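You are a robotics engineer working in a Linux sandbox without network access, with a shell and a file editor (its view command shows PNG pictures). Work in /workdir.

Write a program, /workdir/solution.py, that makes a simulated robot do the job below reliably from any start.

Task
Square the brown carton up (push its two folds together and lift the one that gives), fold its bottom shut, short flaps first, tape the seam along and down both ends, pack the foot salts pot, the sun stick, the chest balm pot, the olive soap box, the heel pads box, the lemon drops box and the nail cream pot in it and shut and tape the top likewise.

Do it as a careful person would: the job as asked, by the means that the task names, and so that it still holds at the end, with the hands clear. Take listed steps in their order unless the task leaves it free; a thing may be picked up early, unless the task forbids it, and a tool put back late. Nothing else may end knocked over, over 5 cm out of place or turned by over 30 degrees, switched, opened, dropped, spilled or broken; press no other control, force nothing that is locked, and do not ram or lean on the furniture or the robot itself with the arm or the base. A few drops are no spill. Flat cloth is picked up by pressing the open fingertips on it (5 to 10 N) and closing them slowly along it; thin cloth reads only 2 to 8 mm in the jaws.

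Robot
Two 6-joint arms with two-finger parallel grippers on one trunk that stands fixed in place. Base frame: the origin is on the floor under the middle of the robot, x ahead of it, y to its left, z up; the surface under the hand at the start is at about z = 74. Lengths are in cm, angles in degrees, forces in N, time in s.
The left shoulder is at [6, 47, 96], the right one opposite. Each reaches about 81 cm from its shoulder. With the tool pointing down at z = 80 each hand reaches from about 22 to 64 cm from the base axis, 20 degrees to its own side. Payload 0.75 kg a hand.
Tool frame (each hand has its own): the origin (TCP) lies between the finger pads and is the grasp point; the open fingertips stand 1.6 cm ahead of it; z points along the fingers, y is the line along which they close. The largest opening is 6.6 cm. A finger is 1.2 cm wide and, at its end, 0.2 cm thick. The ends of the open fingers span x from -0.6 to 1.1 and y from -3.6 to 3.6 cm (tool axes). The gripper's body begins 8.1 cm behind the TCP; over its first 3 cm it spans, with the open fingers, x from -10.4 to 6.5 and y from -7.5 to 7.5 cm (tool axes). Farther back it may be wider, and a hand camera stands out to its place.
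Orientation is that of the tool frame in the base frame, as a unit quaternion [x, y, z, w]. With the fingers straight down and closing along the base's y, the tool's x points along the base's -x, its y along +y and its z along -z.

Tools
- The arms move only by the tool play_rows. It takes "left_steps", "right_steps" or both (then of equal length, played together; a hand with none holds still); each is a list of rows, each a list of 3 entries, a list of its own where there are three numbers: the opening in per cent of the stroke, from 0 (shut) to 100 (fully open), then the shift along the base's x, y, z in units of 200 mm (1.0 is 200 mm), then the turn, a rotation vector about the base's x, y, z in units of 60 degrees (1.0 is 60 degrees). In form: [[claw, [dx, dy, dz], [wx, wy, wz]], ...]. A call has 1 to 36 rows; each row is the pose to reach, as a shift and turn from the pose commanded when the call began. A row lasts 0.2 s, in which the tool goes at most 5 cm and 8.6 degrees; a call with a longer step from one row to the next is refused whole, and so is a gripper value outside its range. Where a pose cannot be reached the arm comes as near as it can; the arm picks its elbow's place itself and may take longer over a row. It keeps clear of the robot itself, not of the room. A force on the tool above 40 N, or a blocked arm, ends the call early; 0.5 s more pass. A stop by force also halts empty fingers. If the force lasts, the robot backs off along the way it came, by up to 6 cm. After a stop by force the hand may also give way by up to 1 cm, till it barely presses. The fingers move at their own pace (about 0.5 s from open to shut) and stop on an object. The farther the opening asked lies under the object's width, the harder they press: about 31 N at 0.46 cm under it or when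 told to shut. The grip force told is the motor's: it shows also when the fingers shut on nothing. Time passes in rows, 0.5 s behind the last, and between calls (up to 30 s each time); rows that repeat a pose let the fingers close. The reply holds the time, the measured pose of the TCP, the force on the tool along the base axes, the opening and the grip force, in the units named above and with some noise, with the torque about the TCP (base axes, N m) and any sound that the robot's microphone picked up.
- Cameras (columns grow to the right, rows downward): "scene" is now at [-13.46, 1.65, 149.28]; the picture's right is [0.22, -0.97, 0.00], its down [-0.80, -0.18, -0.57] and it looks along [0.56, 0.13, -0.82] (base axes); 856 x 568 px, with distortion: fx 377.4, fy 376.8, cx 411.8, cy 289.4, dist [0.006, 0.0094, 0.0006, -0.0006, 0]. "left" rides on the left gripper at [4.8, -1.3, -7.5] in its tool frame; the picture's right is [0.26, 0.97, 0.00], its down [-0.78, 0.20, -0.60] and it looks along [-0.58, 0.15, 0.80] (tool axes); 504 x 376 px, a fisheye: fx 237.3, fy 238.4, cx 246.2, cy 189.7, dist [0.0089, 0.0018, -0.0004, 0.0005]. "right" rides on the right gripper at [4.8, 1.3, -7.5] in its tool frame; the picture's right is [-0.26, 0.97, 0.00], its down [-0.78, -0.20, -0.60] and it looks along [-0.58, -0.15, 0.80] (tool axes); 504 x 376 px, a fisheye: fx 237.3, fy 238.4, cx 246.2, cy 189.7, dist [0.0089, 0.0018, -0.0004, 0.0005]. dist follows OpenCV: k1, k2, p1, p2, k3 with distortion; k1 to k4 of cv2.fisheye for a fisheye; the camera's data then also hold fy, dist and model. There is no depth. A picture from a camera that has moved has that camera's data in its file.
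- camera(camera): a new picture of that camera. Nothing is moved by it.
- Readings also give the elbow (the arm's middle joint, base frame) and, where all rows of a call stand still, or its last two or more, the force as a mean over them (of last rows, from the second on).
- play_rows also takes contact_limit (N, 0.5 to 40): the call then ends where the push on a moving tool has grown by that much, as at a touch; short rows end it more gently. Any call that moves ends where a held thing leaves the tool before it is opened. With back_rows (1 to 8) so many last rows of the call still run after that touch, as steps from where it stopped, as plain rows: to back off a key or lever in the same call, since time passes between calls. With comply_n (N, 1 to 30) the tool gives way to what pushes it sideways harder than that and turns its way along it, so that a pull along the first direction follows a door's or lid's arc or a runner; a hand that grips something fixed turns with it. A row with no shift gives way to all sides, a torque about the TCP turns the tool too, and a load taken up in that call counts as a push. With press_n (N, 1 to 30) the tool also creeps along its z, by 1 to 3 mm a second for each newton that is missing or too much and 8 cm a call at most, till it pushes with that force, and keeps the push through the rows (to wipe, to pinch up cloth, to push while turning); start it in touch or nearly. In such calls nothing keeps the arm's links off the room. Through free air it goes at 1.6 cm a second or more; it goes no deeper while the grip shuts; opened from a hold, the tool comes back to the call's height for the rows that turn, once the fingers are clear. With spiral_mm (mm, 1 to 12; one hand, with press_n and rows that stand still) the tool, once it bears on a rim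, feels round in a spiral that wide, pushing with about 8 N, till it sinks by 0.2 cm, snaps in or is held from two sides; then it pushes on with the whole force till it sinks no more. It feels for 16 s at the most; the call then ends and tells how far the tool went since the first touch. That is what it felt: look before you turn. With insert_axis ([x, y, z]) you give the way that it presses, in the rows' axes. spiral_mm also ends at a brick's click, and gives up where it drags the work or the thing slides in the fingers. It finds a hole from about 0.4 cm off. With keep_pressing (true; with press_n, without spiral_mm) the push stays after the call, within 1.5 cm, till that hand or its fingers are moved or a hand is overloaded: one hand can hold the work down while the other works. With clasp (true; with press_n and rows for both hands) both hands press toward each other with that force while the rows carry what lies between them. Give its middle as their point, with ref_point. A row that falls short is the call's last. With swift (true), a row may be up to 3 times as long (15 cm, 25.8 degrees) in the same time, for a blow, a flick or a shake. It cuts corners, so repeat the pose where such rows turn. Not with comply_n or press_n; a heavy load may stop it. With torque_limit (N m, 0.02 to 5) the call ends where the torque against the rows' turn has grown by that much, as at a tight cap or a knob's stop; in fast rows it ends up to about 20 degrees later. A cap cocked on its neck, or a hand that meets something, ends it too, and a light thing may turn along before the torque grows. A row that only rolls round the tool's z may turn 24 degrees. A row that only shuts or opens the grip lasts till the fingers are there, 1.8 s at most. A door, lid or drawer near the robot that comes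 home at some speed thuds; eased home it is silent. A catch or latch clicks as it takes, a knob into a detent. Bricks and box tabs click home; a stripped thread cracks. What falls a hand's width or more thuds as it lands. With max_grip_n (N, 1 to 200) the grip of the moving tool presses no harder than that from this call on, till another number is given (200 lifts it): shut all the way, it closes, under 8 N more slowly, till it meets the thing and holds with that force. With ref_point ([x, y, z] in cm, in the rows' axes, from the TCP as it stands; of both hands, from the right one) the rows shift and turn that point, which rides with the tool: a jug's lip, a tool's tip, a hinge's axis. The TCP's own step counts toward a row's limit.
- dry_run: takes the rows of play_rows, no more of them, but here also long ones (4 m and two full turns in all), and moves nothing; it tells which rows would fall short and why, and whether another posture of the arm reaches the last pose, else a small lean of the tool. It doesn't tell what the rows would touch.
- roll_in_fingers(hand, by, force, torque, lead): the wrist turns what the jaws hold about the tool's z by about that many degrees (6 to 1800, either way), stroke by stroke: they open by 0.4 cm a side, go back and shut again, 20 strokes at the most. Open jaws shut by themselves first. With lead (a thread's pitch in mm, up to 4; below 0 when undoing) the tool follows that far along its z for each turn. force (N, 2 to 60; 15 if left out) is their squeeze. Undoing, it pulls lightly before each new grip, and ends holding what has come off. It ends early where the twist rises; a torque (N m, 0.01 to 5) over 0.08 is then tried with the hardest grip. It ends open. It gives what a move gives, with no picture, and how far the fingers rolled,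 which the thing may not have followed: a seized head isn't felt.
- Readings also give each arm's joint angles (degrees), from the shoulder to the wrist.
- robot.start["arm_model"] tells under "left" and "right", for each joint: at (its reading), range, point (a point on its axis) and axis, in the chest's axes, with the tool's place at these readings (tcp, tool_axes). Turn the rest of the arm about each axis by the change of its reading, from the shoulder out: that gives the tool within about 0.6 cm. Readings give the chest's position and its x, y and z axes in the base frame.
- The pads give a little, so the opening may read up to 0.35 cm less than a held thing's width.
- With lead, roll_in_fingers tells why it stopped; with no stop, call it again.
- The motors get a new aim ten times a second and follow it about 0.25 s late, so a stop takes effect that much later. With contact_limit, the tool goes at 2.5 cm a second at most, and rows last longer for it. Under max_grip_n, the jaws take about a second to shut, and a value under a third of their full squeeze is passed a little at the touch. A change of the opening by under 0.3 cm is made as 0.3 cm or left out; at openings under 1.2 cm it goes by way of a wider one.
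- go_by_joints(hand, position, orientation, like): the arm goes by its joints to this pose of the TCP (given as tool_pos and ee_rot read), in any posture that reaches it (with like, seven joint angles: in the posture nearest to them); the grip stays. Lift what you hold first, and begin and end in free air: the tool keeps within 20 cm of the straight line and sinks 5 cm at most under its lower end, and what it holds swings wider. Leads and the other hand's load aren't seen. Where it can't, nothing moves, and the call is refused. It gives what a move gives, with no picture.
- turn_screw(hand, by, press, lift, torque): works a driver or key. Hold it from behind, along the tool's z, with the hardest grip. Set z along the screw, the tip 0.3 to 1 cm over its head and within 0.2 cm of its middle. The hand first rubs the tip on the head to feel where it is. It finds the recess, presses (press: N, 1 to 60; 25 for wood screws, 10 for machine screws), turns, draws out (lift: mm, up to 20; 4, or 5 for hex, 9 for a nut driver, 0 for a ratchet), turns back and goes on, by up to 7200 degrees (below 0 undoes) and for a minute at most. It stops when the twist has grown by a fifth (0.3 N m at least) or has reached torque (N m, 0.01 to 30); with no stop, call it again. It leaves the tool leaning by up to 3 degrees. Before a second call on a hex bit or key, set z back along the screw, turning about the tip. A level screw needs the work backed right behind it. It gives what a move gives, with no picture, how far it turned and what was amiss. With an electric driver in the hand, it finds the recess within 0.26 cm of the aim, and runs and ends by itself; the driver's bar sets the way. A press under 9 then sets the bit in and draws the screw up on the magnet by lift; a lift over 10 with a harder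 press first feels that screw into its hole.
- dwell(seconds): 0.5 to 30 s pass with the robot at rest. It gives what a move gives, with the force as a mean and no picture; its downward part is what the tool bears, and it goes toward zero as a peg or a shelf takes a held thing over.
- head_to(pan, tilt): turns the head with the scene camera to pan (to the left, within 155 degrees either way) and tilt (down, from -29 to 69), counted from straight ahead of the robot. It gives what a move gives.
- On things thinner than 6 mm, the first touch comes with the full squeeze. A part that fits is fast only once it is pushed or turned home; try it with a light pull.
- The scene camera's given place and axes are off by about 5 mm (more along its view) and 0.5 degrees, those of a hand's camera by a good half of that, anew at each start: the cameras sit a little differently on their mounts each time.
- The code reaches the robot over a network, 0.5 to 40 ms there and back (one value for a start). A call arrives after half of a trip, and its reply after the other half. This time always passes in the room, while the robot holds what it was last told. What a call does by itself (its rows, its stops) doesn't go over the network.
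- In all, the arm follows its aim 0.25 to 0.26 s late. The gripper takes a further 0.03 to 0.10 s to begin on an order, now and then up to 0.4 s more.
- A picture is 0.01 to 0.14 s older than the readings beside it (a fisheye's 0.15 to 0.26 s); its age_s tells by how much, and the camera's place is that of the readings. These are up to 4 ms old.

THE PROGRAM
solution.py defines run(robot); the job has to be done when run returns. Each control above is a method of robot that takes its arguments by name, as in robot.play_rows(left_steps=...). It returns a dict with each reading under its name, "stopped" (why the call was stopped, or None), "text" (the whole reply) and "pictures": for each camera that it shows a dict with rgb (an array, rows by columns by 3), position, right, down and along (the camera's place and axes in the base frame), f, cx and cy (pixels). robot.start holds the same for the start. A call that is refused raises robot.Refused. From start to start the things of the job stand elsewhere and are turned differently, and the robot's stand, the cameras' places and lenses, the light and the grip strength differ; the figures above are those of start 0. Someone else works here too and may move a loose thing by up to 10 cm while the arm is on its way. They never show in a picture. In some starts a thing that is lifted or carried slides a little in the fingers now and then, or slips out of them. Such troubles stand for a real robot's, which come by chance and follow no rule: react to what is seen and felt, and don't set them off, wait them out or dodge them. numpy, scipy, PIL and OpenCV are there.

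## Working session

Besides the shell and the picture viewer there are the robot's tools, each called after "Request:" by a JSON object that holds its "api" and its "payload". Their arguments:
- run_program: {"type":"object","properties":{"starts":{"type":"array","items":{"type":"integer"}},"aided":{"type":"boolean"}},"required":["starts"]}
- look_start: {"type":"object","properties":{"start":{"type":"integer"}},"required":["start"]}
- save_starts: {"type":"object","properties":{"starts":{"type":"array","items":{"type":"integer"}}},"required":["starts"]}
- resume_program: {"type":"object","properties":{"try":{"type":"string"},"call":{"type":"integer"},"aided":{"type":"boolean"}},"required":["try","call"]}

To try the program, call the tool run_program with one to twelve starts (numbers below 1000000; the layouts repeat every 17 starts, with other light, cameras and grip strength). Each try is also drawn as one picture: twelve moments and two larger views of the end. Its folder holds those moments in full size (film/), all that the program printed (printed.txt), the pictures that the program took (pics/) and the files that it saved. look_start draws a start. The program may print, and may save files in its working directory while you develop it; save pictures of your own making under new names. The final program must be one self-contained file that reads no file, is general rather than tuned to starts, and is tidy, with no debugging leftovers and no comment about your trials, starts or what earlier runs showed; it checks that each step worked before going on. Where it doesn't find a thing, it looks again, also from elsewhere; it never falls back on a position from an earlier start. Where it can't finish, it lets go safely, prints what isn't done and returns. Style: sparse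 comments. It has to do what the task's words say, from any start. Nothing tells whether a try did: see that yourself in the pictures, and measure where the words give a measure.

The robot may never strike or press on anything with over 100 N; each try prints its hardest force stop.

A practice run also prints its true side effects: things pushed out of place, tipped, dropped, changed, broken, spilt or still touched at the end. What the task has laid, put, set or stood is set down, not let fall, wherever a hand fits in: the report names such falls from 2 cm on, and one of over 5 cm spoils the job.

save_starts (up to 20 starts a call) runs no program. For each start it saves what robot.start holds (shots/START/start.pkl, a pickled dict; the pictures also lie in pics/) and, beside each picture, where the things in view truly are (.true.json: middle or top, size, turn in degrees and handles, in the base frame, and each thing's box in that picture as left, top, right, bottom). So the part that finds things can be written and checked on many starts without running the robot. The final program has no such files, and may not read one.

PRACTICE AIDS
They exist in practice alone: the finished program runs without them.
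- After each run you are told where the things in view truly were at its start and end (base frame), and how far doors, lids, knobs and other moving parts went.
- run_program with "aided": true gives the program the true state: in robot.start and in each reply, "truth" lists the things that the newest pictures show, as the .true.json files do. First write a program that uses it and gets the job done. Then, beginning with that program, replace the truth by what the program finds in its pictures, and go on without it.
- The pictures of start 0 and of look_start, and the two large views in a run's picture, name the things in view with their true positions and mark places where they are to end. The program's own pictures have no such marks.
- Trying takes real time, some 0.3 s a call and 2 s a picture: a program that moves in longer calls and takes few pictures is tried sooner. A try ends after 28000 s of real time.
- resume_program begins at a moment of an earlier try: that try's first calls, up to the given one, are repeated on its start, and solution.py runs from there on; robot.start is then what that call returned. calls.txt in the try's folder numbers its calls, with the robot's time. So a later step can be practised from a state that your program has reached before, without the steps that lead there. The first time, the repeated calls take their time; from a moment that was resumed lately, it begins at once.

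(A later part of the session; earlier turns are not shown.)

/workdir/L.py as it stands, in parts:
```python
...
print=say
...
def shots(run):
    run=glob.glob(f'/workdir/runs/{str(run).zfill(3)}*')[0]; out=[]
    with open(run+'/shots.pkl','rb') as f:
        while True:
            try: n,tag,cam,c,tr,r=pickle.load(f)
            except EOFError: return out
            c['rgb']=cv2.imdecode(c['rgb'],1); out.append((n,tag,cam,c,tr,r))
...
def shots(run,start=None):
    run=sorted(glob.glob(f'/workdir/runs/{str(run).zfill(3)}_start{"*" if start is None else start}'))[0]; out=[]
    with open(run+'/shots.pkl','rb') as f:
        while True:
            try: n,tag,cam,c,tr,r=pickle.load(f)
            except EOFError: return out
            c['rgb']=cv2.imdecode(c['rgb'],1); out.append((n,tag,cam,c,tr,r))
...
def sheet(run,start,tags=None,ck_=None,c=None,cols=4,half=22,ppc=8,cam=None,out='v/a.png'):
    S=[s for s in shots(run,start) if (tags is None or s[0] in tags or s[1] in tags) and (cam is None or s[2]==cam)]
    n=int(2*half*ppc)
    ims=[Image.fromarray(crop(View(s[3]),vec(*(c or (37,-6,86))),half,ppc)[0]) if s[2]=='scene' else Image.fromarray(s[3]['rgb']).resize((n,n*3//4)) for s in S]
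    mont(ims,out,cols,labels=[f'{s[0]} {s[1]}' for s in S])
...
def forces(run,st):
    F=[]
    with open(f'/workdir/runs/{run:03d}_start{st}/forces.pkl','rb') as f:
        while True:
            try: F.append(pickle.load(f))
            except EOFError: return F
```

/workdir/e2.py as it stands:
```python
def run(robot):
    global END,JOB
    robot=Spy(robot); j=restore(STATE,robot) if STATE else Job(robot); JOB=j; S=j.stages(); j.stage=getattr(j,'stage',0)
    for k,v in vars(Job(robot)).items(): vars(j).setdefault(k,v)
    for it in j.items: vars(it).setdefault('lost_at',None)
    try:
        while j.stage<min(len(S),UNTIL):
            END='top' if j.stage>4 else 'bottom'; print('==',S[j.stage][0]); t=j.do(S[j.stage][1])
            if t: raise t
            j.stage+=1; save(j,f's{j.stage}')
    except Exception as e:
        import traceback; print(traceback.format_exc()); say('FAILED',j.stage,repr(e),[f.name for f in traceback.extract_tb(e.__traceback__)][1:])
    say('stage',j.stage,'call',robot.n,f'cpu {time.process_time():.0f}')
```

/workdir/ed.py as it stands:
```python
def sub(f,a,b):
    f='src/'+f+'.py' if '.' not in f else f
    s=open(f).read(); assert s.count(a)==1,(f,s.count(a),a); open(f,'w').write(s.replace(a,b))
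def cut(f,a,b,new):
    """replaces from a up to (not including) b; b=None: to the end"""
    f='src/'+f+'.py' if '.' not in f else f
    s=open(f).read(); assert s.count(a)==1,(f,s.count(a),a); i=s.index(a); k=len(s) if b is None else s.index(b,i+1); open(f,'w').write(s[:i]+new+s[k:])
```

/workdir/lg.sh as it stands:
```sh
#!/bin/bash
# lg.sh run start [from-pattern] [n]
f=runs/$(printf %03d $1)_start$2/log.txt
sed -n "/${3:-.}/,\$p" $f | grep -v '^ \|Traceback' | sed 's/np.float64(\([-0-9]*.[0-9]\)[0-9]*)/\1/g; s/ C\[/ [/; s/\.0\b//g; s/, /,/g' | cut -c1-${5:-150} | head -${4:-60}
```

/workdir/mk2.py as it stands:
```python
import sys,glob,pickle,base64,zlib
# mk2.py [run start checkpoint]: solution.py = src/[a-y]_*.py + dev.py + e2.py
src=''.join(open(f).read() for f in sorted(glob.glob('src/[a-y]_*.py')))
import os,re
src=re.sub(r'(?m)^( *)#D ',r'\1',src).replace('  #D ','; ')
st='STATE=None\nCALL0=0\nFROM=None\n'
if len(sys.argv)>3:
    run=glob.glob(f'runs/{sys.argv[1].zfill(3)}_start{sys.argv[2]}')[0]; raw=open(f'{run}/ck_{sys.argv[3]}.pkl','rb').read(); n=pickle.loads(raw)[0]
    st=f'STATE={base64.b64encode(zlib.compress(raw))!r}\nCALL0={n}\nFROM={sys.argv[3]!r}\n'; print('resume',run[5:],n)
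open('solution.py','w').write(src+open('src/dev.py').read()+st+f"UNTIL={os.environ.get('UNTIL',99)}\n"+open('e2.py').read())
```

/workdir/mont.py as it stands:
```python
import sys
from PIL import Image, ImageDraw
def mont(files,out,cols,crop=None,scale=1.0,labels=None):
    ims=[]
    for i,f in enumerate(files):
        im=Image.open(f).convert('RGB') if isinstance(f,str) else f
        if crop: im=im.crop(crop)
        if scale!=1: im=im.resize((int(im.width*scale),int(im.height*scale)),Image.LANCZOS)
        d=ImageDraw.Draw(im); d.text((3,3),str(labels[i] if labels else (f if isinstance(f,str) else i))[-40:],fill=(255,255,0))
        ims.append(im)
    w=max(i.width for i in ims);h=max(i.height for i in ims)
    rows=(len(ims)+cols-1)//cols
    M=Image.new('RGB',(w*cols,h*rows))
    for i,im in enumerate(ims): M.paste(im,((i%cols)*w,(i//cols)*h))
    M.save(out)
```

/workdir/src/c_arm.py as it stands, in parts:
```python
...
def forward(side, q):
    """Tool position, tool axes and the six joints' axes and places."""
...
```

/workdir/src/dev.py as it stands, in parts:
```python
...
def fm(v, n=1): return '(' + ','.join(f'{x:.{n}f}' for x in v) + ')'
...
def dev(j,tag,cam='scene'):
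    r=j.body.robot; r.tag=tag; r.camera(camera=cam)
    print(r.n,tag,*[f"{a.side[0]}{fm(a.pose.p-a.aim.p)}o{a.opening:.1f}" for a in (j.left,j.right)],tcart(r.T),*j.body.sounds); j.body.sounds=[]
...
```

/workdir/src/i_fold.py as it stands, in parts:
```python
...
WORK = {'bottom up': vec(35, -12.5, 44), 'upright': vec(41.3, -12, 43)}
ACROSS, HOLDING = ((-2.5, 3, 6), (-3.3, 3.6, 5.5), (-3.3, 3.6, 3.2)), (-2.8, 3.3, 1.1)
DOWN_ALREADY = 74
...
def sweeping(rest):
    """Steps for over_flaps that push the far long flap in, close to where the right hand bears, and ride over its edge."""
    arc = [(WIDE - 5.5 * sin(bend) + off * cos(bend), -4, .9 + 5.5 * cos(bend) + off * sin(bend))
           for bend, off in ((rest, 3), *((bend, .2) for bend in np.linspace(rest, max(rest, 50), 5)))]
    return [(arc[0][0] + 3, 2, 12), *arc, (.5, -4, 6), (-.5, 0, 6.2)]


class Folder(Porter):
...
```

View /workdir/v/a.png

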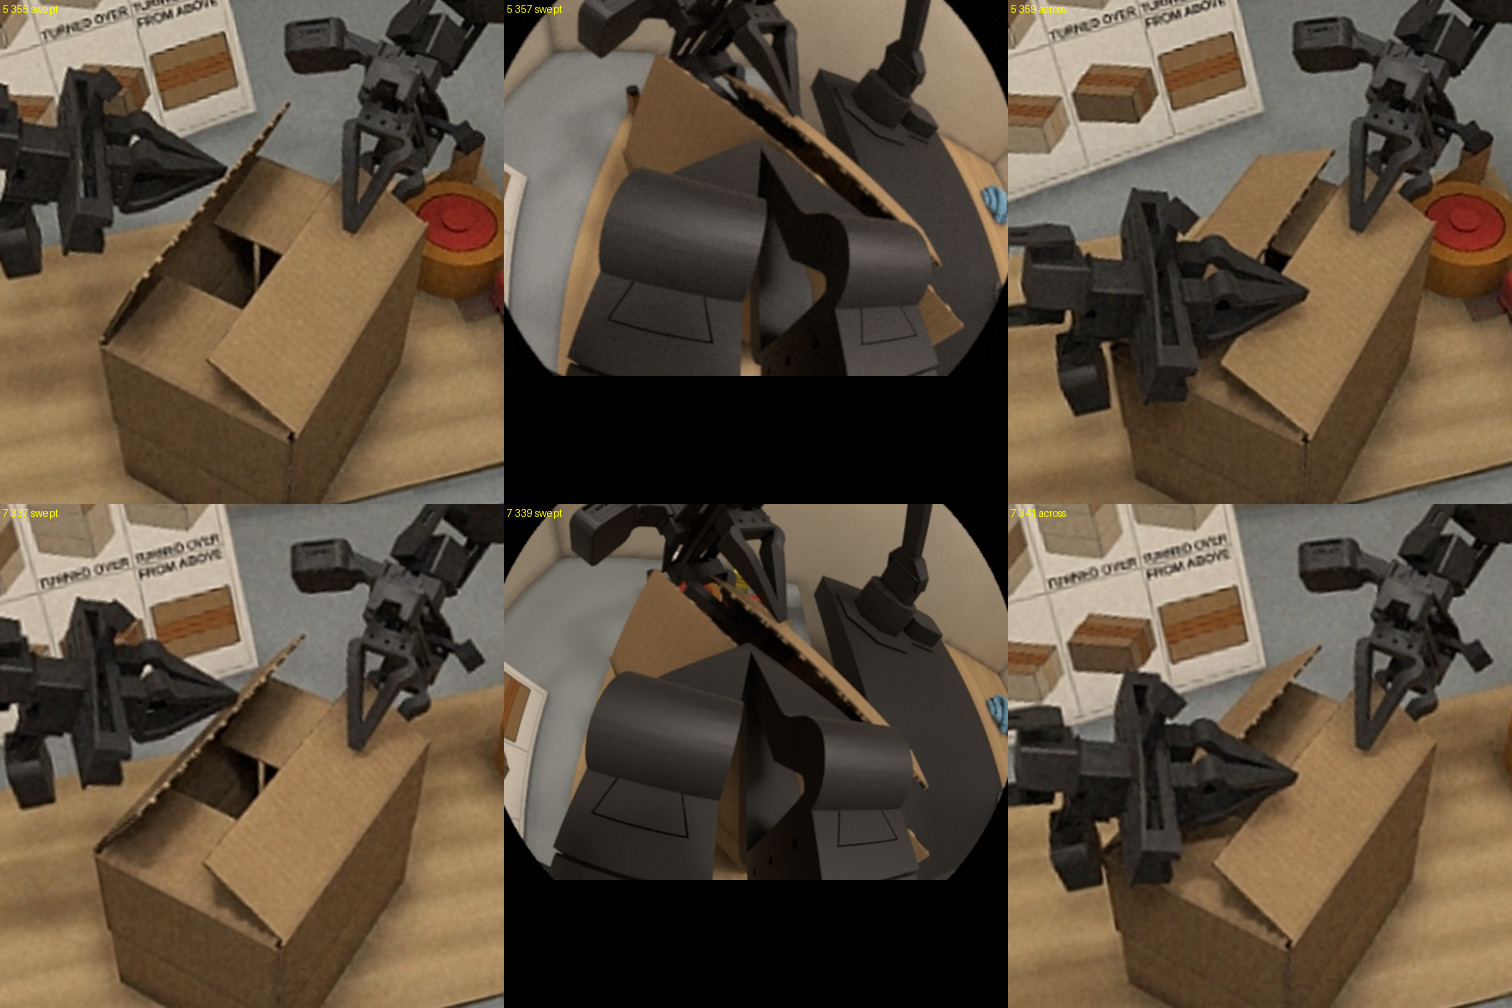

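```bash
cd /workdir; cat > c52.py <<'E'
from L import *
for st,ns in ((5,(355,356,357,359)),(7,(337,338,339,341))):
    for s in shots(104,st):
        if s[0] in ns: print(st,s[0],s[2],[(t['name'][13:],t['now']) for t in s[4] if 'back bottom' in t['name']],s[5]['left_joint angles'],s[5]['time_s'])
E
python c52.py; grep -n '^35[2-8]\|^ *35[2-8]' runs/104_start5/calls.txt | cut -c1-200; for f in runs/102_start*; do grep -h 'swept' $f/log.txt | cut -c1-70; done; grep -h swept runs/104_start7/log.txt | cut -c1-70
```

```text
5 355 scene [('back bottom flap', 24.3)] [47.3, 40.2, 0.0, 68.0, 78.7, 47.0, 81.8] 538.9
5 356 scene [('back bottom flap', 24.3)] [47.3, 40.2, 0.0, 68.0, 78.7, 47.0, 81.8] 538.9
5 357 left [('back bottom flap', 24.3)] [47.3, 40.2, 0.0, 68.0, 78.7, 47.0, 81.8] 538.9
5 359 scene [('back bottom flap', 61.3)] [59.4, 32.6, 0.0, 86.8, 100.3, 35.1, 62.7] 541.9
7 337 scene [('back bottom flap', 34.5)] [47.5, 37.7, 0.0, 72.0, 82.9, 43.6, 80.8] 516.8
7 338 scene [('back bottom flap', 34.8)] [47.5, 37.7, 0.0, 72.0, 82.9, 43.6, 80.8] 516.8
7 339 left [('back bottom flap', 34.9)] [47.5, 37.7, 0.0, 72.0, 82.9, 43.6, 80.8] 516.8
7 341 scene [('back bottom flap', 43.1)] [55.2, 31.7, 0.0, 84.9, 97.0, 38.8, 65.5] 519.5
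352:352 532.4 s play_rows
353:353 533.1 s play_rows
354:354 538.9 s play_rows
355:355 538.9 s camera
356:356 539.2 s camera
357:357 539.6 s camera
358:358 541.9 s play_rows
337 swept l(3.6,1.8,0.6)o0.0 r(-0.6,0.6,-0.2)o4.2 a=91 bb=34 fb=56 lb=
389 swept l(0.2,0.2,0.8)o0.0 r(-0.4,0.3,-0.1)o4.1 a=91 bb=38 fb=59 lb=
```

```bash
cd /workdir; ls runs/104_start5 | grep ck_ | tr '\n' ' '; cp e2.py e2_main.py; cat >> e2.py <<'E'
_hd=Folder.hold_down
def hd(j,*steps,speed=1.2):
    ok=True
    for s in steps:
        ok=_hd(j,s,speed=speed) and ok; r=j.body.robot.last; print(fm(s),fm((j.left.tip-j.carton.top)@j.carton.R),r['left_ft_force'],r['left_wrist_torque'],r['right_ft_force']); j.dev('step')
    if len(steps)>6: raise KeyError
    return ok
Folder.hold_down=hd
E
grep -n 'seen' runs/104_start5/log.txt | grep -v tilt | cut -c1-60 | head -8
```

```text
ck_c100.pkl ck_c123.pkl ck_c147.pkl ck_c182.pkl ck_c203.pkl ck_c225.pkl ck_c254.pkl ck_c271.pkl ck_c292.pkl ck_c314.pkl ck_c330.pkl ck_c418.pkl ck_c451.pkl ck_c468.pkl ck_c486.pkl ck_c527.pkl ck_c575.pkl ck_c595.pkl ck_c617.pkl ck_c659.pkl ck_c701.pkl ck_c74.pkl ck_c743.pkl ck_c761.pkl ck_c849.pkl ck_s1.pkl ck_s2.pkl ck_s3.pkl ck_s4.pkl ck_s5.pkl ck_s6.pkl ck_s7.pkl ck_s8.pkl ck_s9.pkl 31:254 seen (40.6,5.9,1.6,11.3,0.0,0.0,0.0,0.0) 125 | a=79 b
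35:271 seen (34.8,-11.9,44.3,14.4,-0.1,1.8,1.5,-0.9) 132 | a
40:292 seen (35.6,-11.1,50.2,6.0,-0.7,24.0,-2.4,-1.0) 131 | 
44:314 seen (35.1,-11.5,53.1,3.9,-0.4,24.3,-0.3,26.8) 123 | 
47:330 seen (35.1,-12.8,43.3,6.1,-0.5,24.9,0.5,26.9) 123 | a
51:349 seen (35.9,-13.4,40.3,1.0,-2.7,80.5,67.2,96.3) 69 | a
58:370 seen (34.5,-13.5,48.2,1.9,90.0,90.0,90.0,90.0) 68 | a
74:418 seen (34.5,-13.2,47.9,2.0,90.0,90.0,90.0,90.0) 93 | a
```

```bash
cd /workdir; python mk2.py 104 5 c330
```

```text
resume 104_start5 330
```

Request:
{"api": "resume_program", "payload": {"try": "104_start5", "call": 330, "aided": true}}

```text
start 5: the program ran to its end; ended at 543 s after 40 calls; force stops 1, the hardest at 66 N; side effects: pk carton back bottom is still touched; pk carton right bottom is still touched; pk carton front bottom is still touched; picture: runs/105_start5/film.png
truly, at the start (base frame, cm): brown carton middle [41.3, 10.5, 75.1], turned -89.0 degrees; foot salts pot middle [55.7, 35.1, 78.6], turned -176.0 degrees; brown carton inside top [36.8, 10.4, 82.7], turned -89.0 degrees; sun stick middle [57.9, -1.1, 78.8], turned 156.0 degrees; chest balm pot middle [57.7, 21.5, 77.0], turned 74.0 degrees; olive soap box middle [32.0, 35.4, 78.6], turned -146.0 degrees; heel pads box middle [51.1, -19.1, 78.4], turned -47.0 degrees; lemon drops box middle [41.5, -21.5, 77.9], turned 69.0 degrees; nail cream pot middle [43.6, 31.5, 77.4], turned 128.0 degrees; brown carton back bottom flap middle [32.7, -4.6, 76.0], turned to 0.0 degrees (shut 90.0, open 0.0); brown carton back wall middle [41.6, -4.5, 76.0], turned to 178.0 degrees (shut 90.0, open 0.0); packing board middle [41.5, 3.0, 74.4], turned -89.0 degrees; brown carton back top flap middle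 [50.5, -4.3, 76.0], turned to 0.0 degrees (shut 90.0, open 0.0); brown carton front bottom flap middle [32.4, 10.3, 75.1], turned to 0.0 degrees (shut 90.0, open 0.0); brown carton left bottom flap middle [32.7, 13.9, 75.7], turned to 0.0 degrees (shut 90.0, open 0.0); brown carton left wall middle [41.2, 14.0, 75.7], turned to 2.0 degrees (shut 90.0, open 0.0)
truly, at the end (base frame, cm): brown carton middle [29.2, -19.2, 87.6], turned -42.0 degrees; foot salts pot middle [35.7, 44.8, 78.6], turned -86.0 degrees; brown carton inside top [34.3, -13.5, 92.0], turned -42.0 degrees; sun stick middle [43.7, 45.1, 78.8], turned -160.0 degrees; chest balm pot middle [53.8, 45.2, 77.0], turned -151.0 degrees; olive soap box middle [29.8, 37.4, 78.6], turned 2.0 degrees; heel pads box middle [53.4, -48.3, 77.5], turned -180.0 degrees; lemon drops box middle [45.5, -48.4, 77.0], turned 0.0 degrees; nail cream pot middle [27.8, 44.7, 77.4], turned -108.0 degrees; brown carton back bottom flap middle [38.9, -9.5, 96.1], turned to 25.6 degrees (shut 90.0, open 0.0); brown carton right bottom flap middle [40.2, -18.6, 91.6], turned to 98.8 degrees (shut 90.0, open 0.0); brown carton front bottom flap middle [31.4, -16.8, 94.5], turned to 60.1 degrees (shut 90.0, open 0.0); brown carton right wall middle [42.9, -21.3, 87.5], turned to 87.4 degrees (shut 90.0, open 0.0); brown carton back wall middle [40.0, -8.3, 87.6], turned to 92.6 degrees (shut 90.0, open 0.0); brown carton left bottom flap middle [29.0, -8.9, 92.3], turned to 88.9 degrees (shut 90.0, open 0.0); brown carton right top flap middle [42.8, -21.3, 79.0], turned to -0.0 degrees (shut 90.0, open 0.0)
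truly, parts that move: brown carton back bottom flap turns from 90 (shut) to 0 (open) degrees: 0 at the start, -7.6 to 25.6 on the way, 25.6 at the end; brown carton back wall turns from 90 (shut) to 0 (open) degrees: 178 at the start, 45 to 178 on the way, 92.6 at the end; brown carton back top flap turns from 90 (shut) to 0 (open) degrees: 0 at the start, 0 to 0.4 on the way, 0.1 at the end; brown carton front bottom flap turns from 90 (shut) to 0 (open) degrees: 0 at the start, -3.1 to 60.8 on the way, 60.1 at the end; brown carton left bottom flap turns from 90 (shut) to 0 (open) degrees: 0 at the start, 0 to 111.4 on the way, 88.9 at the end; brown carton left wall turns from 90 (shut) to 0 (open) degrees: 2 at the start, 2 to 135 on the way, 87.9 at the end; brown carton left top flap turns from 90 (shut) to 0 (open) degrees: 0 at the start, 0 to 0 on the way, 0 at the end; brown carton front top flap turns from 90 (shut) to 0 (open) degrees: 0 at the start, -3.4 to 1.5 on the way, -1.5 at the end
FAILED 4 KeyError() ['do', 'seal', 'fold_flaps', 'hd']
stage 4 call 370 cpu 2
```

```bash
cd /workdir; ./lg.sh 105 5 'seen' 24 130; python -c "
from L import *
sheet(105,5,('step',),c=(36,-8,96),cols=3,half=22,ppc=12,cam='scene')"
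```

```text
350 seen (35.8,-13.4,41.5,0.7,-3.4,78.2,52.9,95.7) 62 | a=89 bb=-1 fb=58 lb=88 rb=100 [30,-18.3,87.9] y-48 t90
(11,-4,6.2) (11.1,-3.9,6.8) [-10.7,8.5,1] [-0.03,0.03,-0.07] [-2.6,2.7,14.4]
356 step l(-0.1,0.1,0.6)o0 r(-0.5,0.6,-0.1)o4.2 a=89 bb=-1 fb=58 lb=88 rb=101 [30.1,-18.4,87.9] y-48 t90
(8.2,-4,6.4) (8.3,-3.8,6.2) [13.4,-11.1,-2.3] [0.12,-0.02,-0.21] [-3.8,1.3,14.8]
358 step l(-0.1,0.2,-0.2)o0 r(-0.5,0.6,-0.1)o4.2 a=89 bb=-0 fb=58 lb=88 rb=101 [30.1,-18.4,87.9] y-48 t90
(6.9,-4,6.4) (8,-4,6.2) [11.9,-8.8,-3] [0.1,-0.07,-0.13] [-3.9,0.7,13.7]
360 step l(0.8,0.7,-0.1)o0 r(-0.5,0.6,-0.1)o4.2 a=89 bb=2 fb=58 lb=88 rb=101 [30.1,-18.4,87.9] y-48 t90
(5.7,-4,6) (7.6,-4.2,6.2) [12.8,-7.8,-0.5] [0.08,0,-0.18] [-4.2,1.2,14.6]
362 step l(1.6,1.1,0.2)o0 r(-0.5,0.6,-0.1)o4.1 a=89 bb=6 fb=59 lb=88 rb=101 [30.1,-18.5,88] y-48 t90
(4.6,-4,5.4) (7.4,-4.4,5.8) [11,-4.3,1.7] [0.02,0.06,-0.18] [-3.4,-0.2,14]
364 step l(2.3,1.5,0.4)o0 r(-0.4,0.5,-0.1)o4.1 a=89 bb=8 fb=59 lb=88 rb=101 [30.1,-18.5,88] y-48 t90
(3.6,-4,4.6) (7.1,-4.6,5.5) [2.8,4.3,4.1] [0.02,0.03,-0.14] [-4.5,-0.3,15.3]
366 step l(2.9,1.9,0.9)o0 r(-0.4,0.5,-0.1)o4.1 a=89 bb=10 fb=59 lb=88 rb=101 [30.1,-18.6,88] y-48 t90
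(0.5,-4,6) (6.3,-5.2,5.9) [8,4.1,0.1] [-0.05,0.14,-0.06] [-4,-1.8,15.6]
368 step l(5,3,-0.1)o0 r(-0.4,0.2,-0.2)o4.1 a=89 bb=15 fb=61 lb=88 rb=102 [30,-18.9,88.1] y-47 t90
(-0.5,0,6.2) (4.2,-1.3,6.3) [15.6,-6,-1.7] [0.09,-0.14,0.26] [-6,0.9,15.6]
370 step l(4.3,2.2,0.1)o0 r(-0.9,0.8,-0.1)o4 a=87 bb=26 fb=60 lb=89 rb=99 [29.2,-19.2,87.6] y-42 t90
KeyError
```

View /workdir/v/a.png

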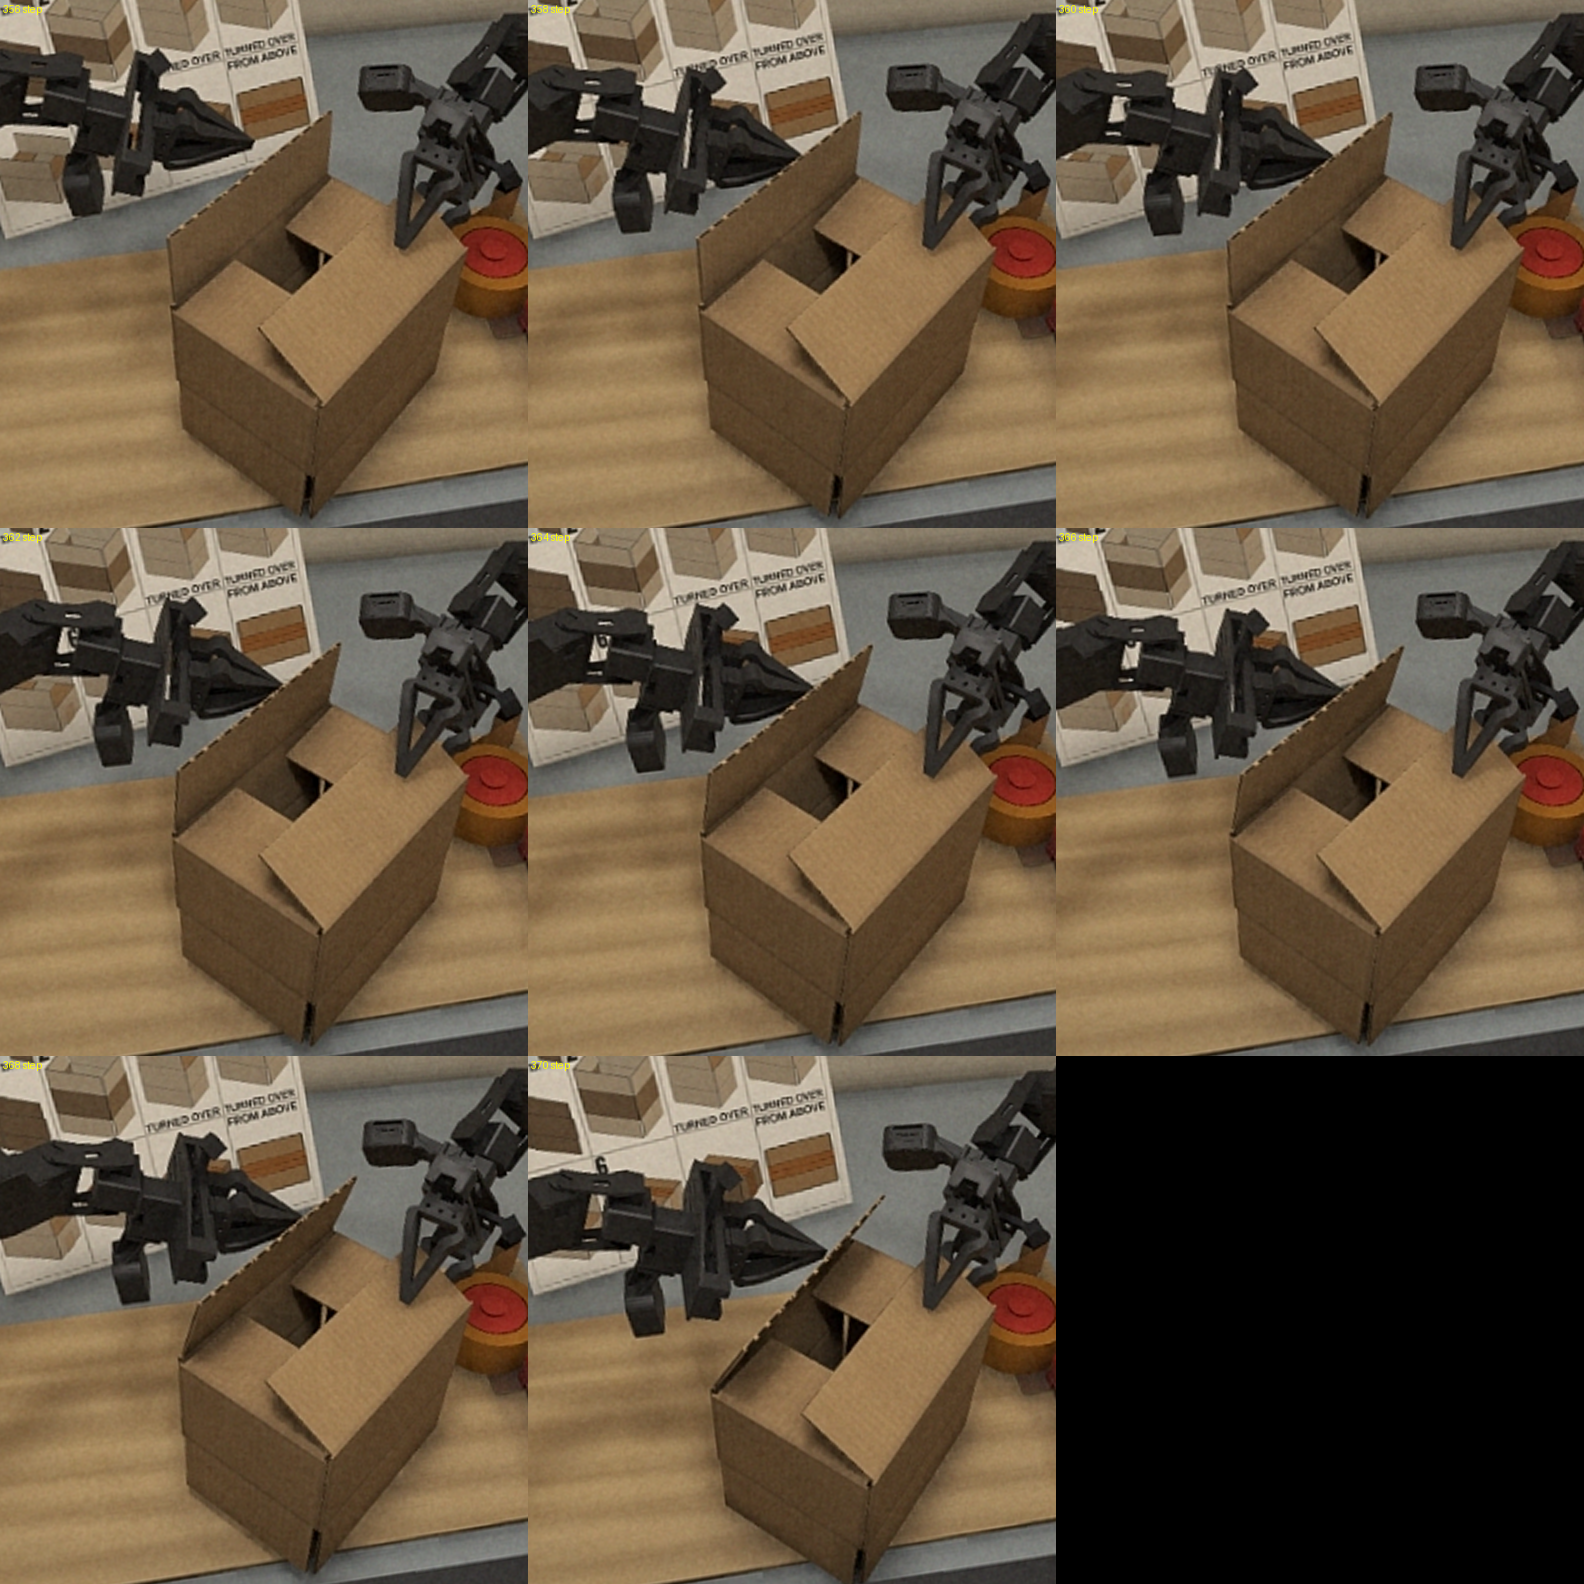

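```bash
cd /workdir; cp e2_main.py e2.py; cat > e.py <<'E'
from ed import *
sub('i_fold',"ACROSS, HOLDING = ((-2.5, 3, 6), (-3.3, 3.6, 5.5), (-3.3, 3.6, 3.2)), (-2.8, 3.3, 1.1)","ACROSS, HOLDING = ((-3.3, 5.2, 5.5), (-3.3, 5.2, 3.2)), (-2.8, 5, 1.1)")
sub('i_fold',"(.5, -4, 6), (-.5, 0, 6.2)]","(.5, -4, 6), (-.5, 0, 6.2), (-2.3, 4, 6.2)]")
E
python e.py; UNTIL=8 python mk2.py 104 11 c750
```

```text
resume 104_start11 750
```

Request:
{"api": "resume_program", "payload": {"try": "104_start11", "call": 750, "aided": true}}

```text
start 11: the program ran to its end; ended at 1271 s after 99 calls; force stops 0; side effects: none; picture: runs/106_start11/film.png
truly, at the start (base frame, cm): brown carton middle [36.0, 4.5, 75.1], turned -89.0 degrees; foot salts pot middle [65.3, 24.2, 77.7], turned -146.0 degrees; brown carton inside top [31.6, 4.3, 82.7], turned -89.0 degrees; sun stick middle [45.9, -26.5, 78.8], turned 3.0 degrees; chest balm pot middle [41.8, 32.9, 77.0], turned -137.0 degrees; olive soap box middle [30.7, 31.7, 78.6], turned 161.0 degrees; heel pads box middle [59.6, -22.9, 75.4], turned 88.0 degrees; lemon drops box middle [26.0, -27.9, 77.9], turned -58.0 degrees; nail cream pot middle [36.2, 21.4, 77.4], turned -169.0 degrees; brown carton back wall middle [36.4, -10.5, 76.0], turned to 178.0 degrees (shut 90.0, open 0.0); brown carton back bottom flap middle [27.5, -10.7, 76.0], turned to 0.0 degrees (shut 90.0, open 0.0); brown carton back top flap middle [45.3, -10.3, 76.0], turned to 0.0 degrees (shut 90.0, open 0.0); packing board middle [36.2, -3.0, 74.4], turned -89.0 degrees; brown carton front bottom flap middle [27.1, 4.2, 75.1], turned to 0.0 degrees (shut 90.0, open 0.0); brown carton left wall middle [35.9, 8.0, 75.7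], turned to 2.0 degrees (shut 90.0, open 0.0); brown carton left bottom flap middle [27.5, 7.8, 75.7], turned to 0.0 degrees (shut 90.0, open 0.0)
truly, at the end (base frame, cm): brown carton middle [48.0, -6.1, 80.1], turned -45.0 degrees; brown carton left top flap middle [37.3, -6.3, 84.8], turned to 89.9 degrees (shut 90.0, open 0.0); brown carton right top flap middle [47.7, -16.7, 84.8], turned to 89.9 degrees (shut 90.0, open 0.0); brown carton left wall middle [34.6, -3.6, 80.1], turned to 90.2 degrees (shut 90.0, open 0.0); brown carton right wall middle [50.4, -19.5, 80.1], turned to 90.2 degrees (shut 90.0, open 0.0); brown carton front top flap middle [45.3, -8.8, 85.2], turned to 90.3 degrees (shut 90.0, open 0.0); brown carton back top flap middle [39.7, -14.2, 85.2], turned to 90.2 degrees (shut 90.0, open 0.0); packing board middle [36.2, -3.0, 74.4], turned -89.0 degrees; brown carton back wall middle [37.0, -16.9, 80.1], turned to 89.8 degrees (shut 90.0, open 0.0); red tape gun middle [37.7, -42.1, 77.8], turned 1.0 degrees; carton leaflet middle [72.4, -7.3, 87.3], turned -88.0 degrees
truly, parts that move: brown carton back wall turns from 90 (shut) to 0 (open) degrees: 178 at the start, 45 to 178 on the way, 89.8 at the end; brown carton back bottom flap turns from 90 (shut) to 0 (open) degrees: 0 at the start, -8.2 to 90.3 on the way, 90 at the end; brown carton back top flap turns from 90 (shut) to 0 (open) degrees: 0 at the start, -100.3 to 90.3 on the way, 90.2 at the end; brown carton front bottom flap turns from 90 (shut) to 0 (open) degrees: 0 at the start, -2.2 to 90.3 on the way, 90 at the end; brown carton left wall turns from 90 (shut) to 0 (open) degrees: 2 at the start, 2 to 135 on the way, 90.2 at the end; brown carton left bottom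 flap turns from 90 (shut) to 0 (open) degrees: 0 at the start, 0 to 111.7 on the way, 89.7 at the end; brown carton left top flap turns from 90 (shut) to 0 (open) degrees: 0 at the start, 0 to 101.7 on the way, 89.9 at the end; brown carton front top flap turns from 90 (shut) to 0 (open) degrees: 0 at the start, -92.7 to 90.3 on the way, 90.3 at the end
stage 8 call 849 cpu 6
```

```bash
cd /workdir; ./lg.sh 106 11 'seen' 40 130
```

```text
770 seen (42,-11.4,45.7,0,-5.7,85.6,62.6,96.9) 72 | a=90 bb=90 bt=61 fb=90 ft=-5 lt=88 rb=90 rt=98 [47.9,-6.2,80.1] y-45 t90
776 swept l(0,0,0.7)o0 r(-1.2,1.7,-0.1)o4 a=90 bt=61 fb=90 ft=37 lt=88 rt=98 [48,-6.3,80.1] y-45 t90
refit (42.1,-11.5,46,0.8,60.4,88,61.5,95)
780 across l(-1,-0.7,1.5)o0 r(-1.2,1.7,-0.1)o4 a=90 bt=61 fb=90 ft=61 lt=88 rb=90 rt=98 [48,-6.3,80.1] y-45 t90
782 right out l(-0.9,-0.7,1.5)o0 r(-0.1,0.1,-0.3)o6.6 a=90 bt=62 fb=90 ft=61 lt=88 rb=90 rt=88 [48,-6.3,80.1] y-45 t90
785 lowered l(-1.1,-0.7,0.1)o0 r(-0.1,0.2,-0.2)o6.6 a=90 bt=89 fb=90 ft=89 lt=90 rt=90 [48,-6.3,80.1] y-45 t90
787 down l(-1.1,-0.7,-0.1)o0 r(-0.1,0.2,-0.1)o6.6 a=90 bt=90 fb=90 ft=90 lt=90 rt=90 [48,-6.3,80.1] y-45 t90
791 seen (42.1,-11.6,45.4,0.8,90,90,90,90) 71 | a=90 bt=90 fb=90 ft=90 lt=90 rt=90 [48,-6.3,80.1] y-45 t90
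gapes -0.3362019196956263
gun [ 38.08 -41.9    1.04] [ 37.41 -42.14   0.12]
804 ready read(-0,-17.5,0.9) true(-0.6,-17.6,-0.3) lean8 side-1 droop39 box(0.3,-0.3) bt=90 ft=90 lt=90
hold [-1.26  0.05  0.01] [ 0.    1.75 -0.1 ]
steepest 68
809 (-14.5,-4.2,15) read(-0,-14.3,-4.4) true(0.1,-14.4,-4.5) lean15 side0 droop39 box(0.3,-0.3) bt=90 ft=90 lt=90
812 (-11.8,-3,15,9) read(0,-9.9,-3.4) true(-0.2,-12.6,-3.5) lean18 side-0 droop38 box(0.3,-0.3) bt=90 ft=90 lt=90 rip
814 (-12.5,1,15,3) read(-0.1,-11.6,0.9) true(0.2,-12.6,0.6) lean16 side1 droop40 box(0.3,-0.3) bt=90 ft=90 lt=90 rip
816 (-3,1.8,30,3,8) read(-0.1,-2,1.6) true(-0.4,-3.9,1.8) lean33 side-0 droop38 box(0.3,-0.3) bt=90 ft=90 lt=90 rip rip
819 (12.6,1.5,48,3,8) read(-0.9,15.5,-0.9) true(-1.1,15.5,-1.5) lean39 side-1 droop38 box(0.3,-0.3) bt=90 ft=90 lt=90 rip rip rip 
821 (14.6,-1.6,68) read(0.3,14.5,-0.7) true(0.2,14.2,-1.3) lean65 side-0 droop38 box(0.3,-0.3) bt=90 ft=90 lt=90
823 (12.2,-3.3,68,-9,3) read(0.3,11.7,-2.4) true(-0.1,12.5,-4.5) lean61 side-1 droop37 box(0.3,-0.3) bt=90 ft=90 lt=90 rip
825 (14,-2.3,38) read(-0.3,13.9,-1.7) true(-0.1,15.4,-2.9) lean32 side2 droop40 box(0.3,-0.3) bt=90 ft=90 lt=90 snap
827 (17,7,25) read(-0.1,16.8,7.1) true(0.8,17.6,6.3) lean21 side3 droop42 box(0.3,-0.3) bt=90 ft=90 lt=90
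829 (-18,1,8) read(-0,-18.2,1.6) true(1.2,-18,1.2) lean7 side5 droop43 box(0.3,-0.3) bt=90 ft=90 lt=90
842 seen (42.1,-11.4,45.2,0.8,90,90,90,90) 93 | a=90 bt=90 ft=90 lt=90 rt=90 [48,-6.1,80.1] y-45 t90
[True] [1 1 1 1 1 1 1 1 1 1 1 1 1]
```

```bash
cd /workdir; for s in 5 7 8 9 11; do echo "-- $s"; grep -h '^\[\|(12.6, 1.5\|(14.6, -1.6\|(12.2, -[23]\|(14, -' runs/104_start$s/log.txt | sed 's/np.float64(\([-0-9]*.[0-9]\)[0-9]*)/\1/g; s/ box.*lb=90//; s/ box.*lt=90//; s/side.*droop[0-9]*//; s/, /,/g' | cut -c1-120; done; ./lg.sh 104 5 'squaring' 6; ./lg.sh 104 8 '^19[0-9] ' 8
```

```text
-- 5
395 (12.6,1.5,48,3,8) read(-0.4,15.8,-1.0) true(-0.8,15.4,-1.5) lean40  rip rip rip rip
397 (14.6,-1.6,68) read(0.8,14.8,-0.9) true(0.4,14.1,-0.9) lean67 
[True] [1 1 1 1 1 1 1 1 1 1 1 1 1]
826 (12.6,1.5,48,3,8) read(-1.0,15.4,-0.7) true(-0.5,15.0,-1.6) lean40  rip rip rip rip
828 (14.6,-1.6,68) read(0.3,14.3,-0.6) true(0.6,13.6,-1.5) lean65 
[True] [1 1 1 1 1 1 1 1 1 1 1 1 1]
-- 7
430 (12.6,1.5,48,3,8) read(-0.9,15.4,-0.8) true(-1.3,15.4,-1.4) lean42  rip rip rip rip
432 (14.6,-1.6,68) read(0.3,14.8,-0.9) true(-0.2,14.7,-1.7) lean66 
[True] [1 1 1 1 1 1 1 1 1 0 0 1 1]
500 (12.6,1.5,48,3,8) read(-0.9,15.4,-0.9) true(-1.2,15.6,-1.8) lean40  rip rip rip rip
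502 (14.6,-1.6,68) read(0.4,14.9,-0.9) true(0.1,14.7,-1.9) lean65 
[True,True] [1 1 1 1 1 1 1 1 1 1 1 1 1]
-- 8
396 (12.6,1.5,48,3,8) read(-1.1,15.2,-0.8) true(-0.9,14.7,-1.3) lean41  rip rip rip rip
398 (14.6,-1.6,68) read(0.3,14.4,-0.7) true(0.5,13.8,-0.9) lean67 
[True] [1 1 1 1 1 1 1 1 1 1 1 1 1]
-- 9
385 (12.6,1.5,48,3,8) read(-0.9,15.2,-0.9) true(-1.2,15.6,-1.8) lean39  rip rip rip rip
387 (14.6,-1.6,68) read(0.4,14.6,-0.7) true(-0.1,14.4,-1.7) lean65 
[True] [1 1 1 1 1 1 1 1 1 1 1 1 1]
-- 11
387 (12.6,1.5,48,3,8) read(-0.8,15.8,-1.1) true(-0.8,15.9,-1.9) lean38  rip rip rip rip
389 (14.6,-1.6,68) read(0.4,14.6,-1.4) true(0.4,14.4,-2.5) lean63 
[True] [1 1 1 1 1 1 1 1 1 1 1 1 1]
== squaring the carton up
240 away l(0,0.2,-0.3)o0.2 r(-0.4,0.2,-0.6)o1.3 a=97 bb=0 rb=-0 [40.9,10.2,75.1] y-91 t0
STOP 241 stopped in row 11 (right hand): the force on the tool passed its limit at 66 N (the readings are from after the stop); the commanded pose is 
242 over l(0,0,0)o0.2 r(0,0,0)o1.1 a=135 fb=0 rb=-0 [40.2,6.4,75.1] y-89 t0
244 back l(0,0,0)o0.2 r(-0,-0.2,-0.8)o3 a=103 bb=0 fb=0 rb=-0 [40.4,7.3,75.1] y-88 t0
254 seen (40.6,5.9,1.6,11.3,0,0,0,0) 125 | a=79 bb=0 fb=0 lb=0 rb=-0 [40.4,7.3,75.1] y-88 t0
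193 inspect lemo True (30.2,-25.5,77.9) tilt0 [29.4,-25.5,77.9] 0
197 lemo True 1.48 (30.1,-25.5,77.9) seen (-0.1,-0,0) tilt0 true (-1.1,-0,0) tilt0
STOP 198 stopped in row 7 (right hand): the force on the tool passed its limit at 50 N (the readings are from after the stop); the commanded pose is n
Once more: the hand met something at the lemon drops box.
210 inspect lemo True (31.2,-30.5,77.9) tilt0 [30.5,-30.4,77.9] 0
214 lemo True 1.03 (31.1,-30.4,77.9) seen (-0.1,0,-0) tilt0 true (-1,0.1,0) tilt0
220 hold lemo 1.16 o3.1 (0.1,-0.1,0.1) tilt1 true (1.1,-0.1,-0) tilt1
== squaring the carton up
```

```bash
cd /workdir; for f in runs/102_start* runs/104_start{7,8,9,11}; do grep -h -A2 ' over ' $f/log.txt | head -3 | sed 's/ l([^)]*)o[0-9.]*//; s/ [a-z][a-z]=.*//; s/,0.0,0.0,0.0,0.0//' | tr '\n' ' '; echo; done; cat > c52.py <<'E'
from L import *
ims=[];lab=[]
for s in shots(104,8):
    if s[0] in (197,210) or 198<s[0]<208: ims.append(Image.fromarray(s[3]['rgb']).resize((504,376))); lab.append(f'{s[0]} {s[1]}'); print(s[0],[(t['centre'],t['yaw']) for t in s[4] if 'lemon' in t['name']],s[5]['right_tool_pos'])
mont(ims,'v/a.png',3,labels=lab)
for n,stop,row in forces(104,8):
    if 195<=n<=200: print(n,*[(fm(f,0),fm(forward(h,q)[0]),fm(forward(h,q)[1][:,2])) for h,q,e,f,t,p in row if h=='right'])
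E
python c52.py
```

```text
219 over r(0.1,-1.1,-1.5)o1.2 a=135 221 back r(0.0,-0.0,-0.3)o3.0 a=102 229 seen (37.1,1.5,-0.5,9.7) 121 | a=81 
250 over r(0.0,-1.2,-1.5)o1.2 a=135 252 back r(-0.0,-0.2,-0.4)o3.0 a=101 260 seen (36.1,-2.5,1.2,7.8) 126 | a=82 
290 over r(-0.2,-1.2,-1.4)o1.2 a=135 292 back r(-0.3,0.0,-0.6)o3.0 a=102 300 seen (44.0,-0.4,-21.2,8.9) 133 | a=81 
233 over r(0.0,-1.3,-1.5)o1.1 a=135 235 back r(-0.2,-0.1,-0.4)o3.0 a=99 243 seen (45.4,3.4,-23.5,11.0) 146 | a=79 
295 over r(0.0,0.0,0.0)o1.1 a=135 297 back r(-0.1,-0.3,-0.9)o3.0 a=102 307 seen (40.7,5.7,1.6,11.2) 121 | a=79 
510 over r(-0.1,-1.2,-1.8)o1.3 a=135 512 back r(-0.3,0.0,-0.4)o3.0 a=93 520 seen (45.0,4.9,-22.3,13.2) 131 | a=77 
222 over r(0.2,-1.2,-1.6)o1.2 a=135 224 back r(-0.1,0.1,-0.6)o3.0 a=102 232 seen (39.5,-3.0,1.6,7.6) 131 | a=82 
243 over r(0.1,-1.2,-1.6)o1.3 a=135 245 back r(0.0,-0.1,-0.2)o3.0 a=101 253 seen (41.2,2.4,1.9,8.6) 121 | a=81 
220 over r(0.0,-1.3,-1.4)o1.3 a=135 222 back r(-0.2,-0.1,-0.3)o3.0 a=101 230 seen (42.1,-2.1,0.9,7.8) 137 | a=82 
234 over r(-0.3,-0.9,-1.6)o1.2 a=135 236 back r(-0.5,-0.1,-0.5)o3.0 a=100 244 seen (34.6,1.0,2.0,9.1) 113 | a=81 
197 [([29.4, -25.5, 77.9], 26.0)] [29.76, -25.89, 86.64]
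207 [([30.5, -30.4, 77.9], 23.0)] [26.58, -27.99, 96.21]
210 [([30.5, -30.4, 77.9], 23.0)] [34.28, -37.12, 90.43]
195 ('(-3,-4,1)', '(29.6,-26.0,86.0)', '(-0.0,-0.0,-1.0)')
196 ('(-0,1,-5)', '(29.7,-25.9,86.6)', '(-0.0,-0.0,-1.0)')
198 ('(-3,0,8)', '(29.6,-25.1,82.3)', '(-0.0,-0.0,-1.0)')
199 ('(-1,1,7)', '(29.7,-25.4,82.3)', '(-0.0,-0.0,-1.0)')
200 ('(0,1,-5)', '(29.7,-25.8,87.0)', '(-0.0,-0.0,-1.0)')
```

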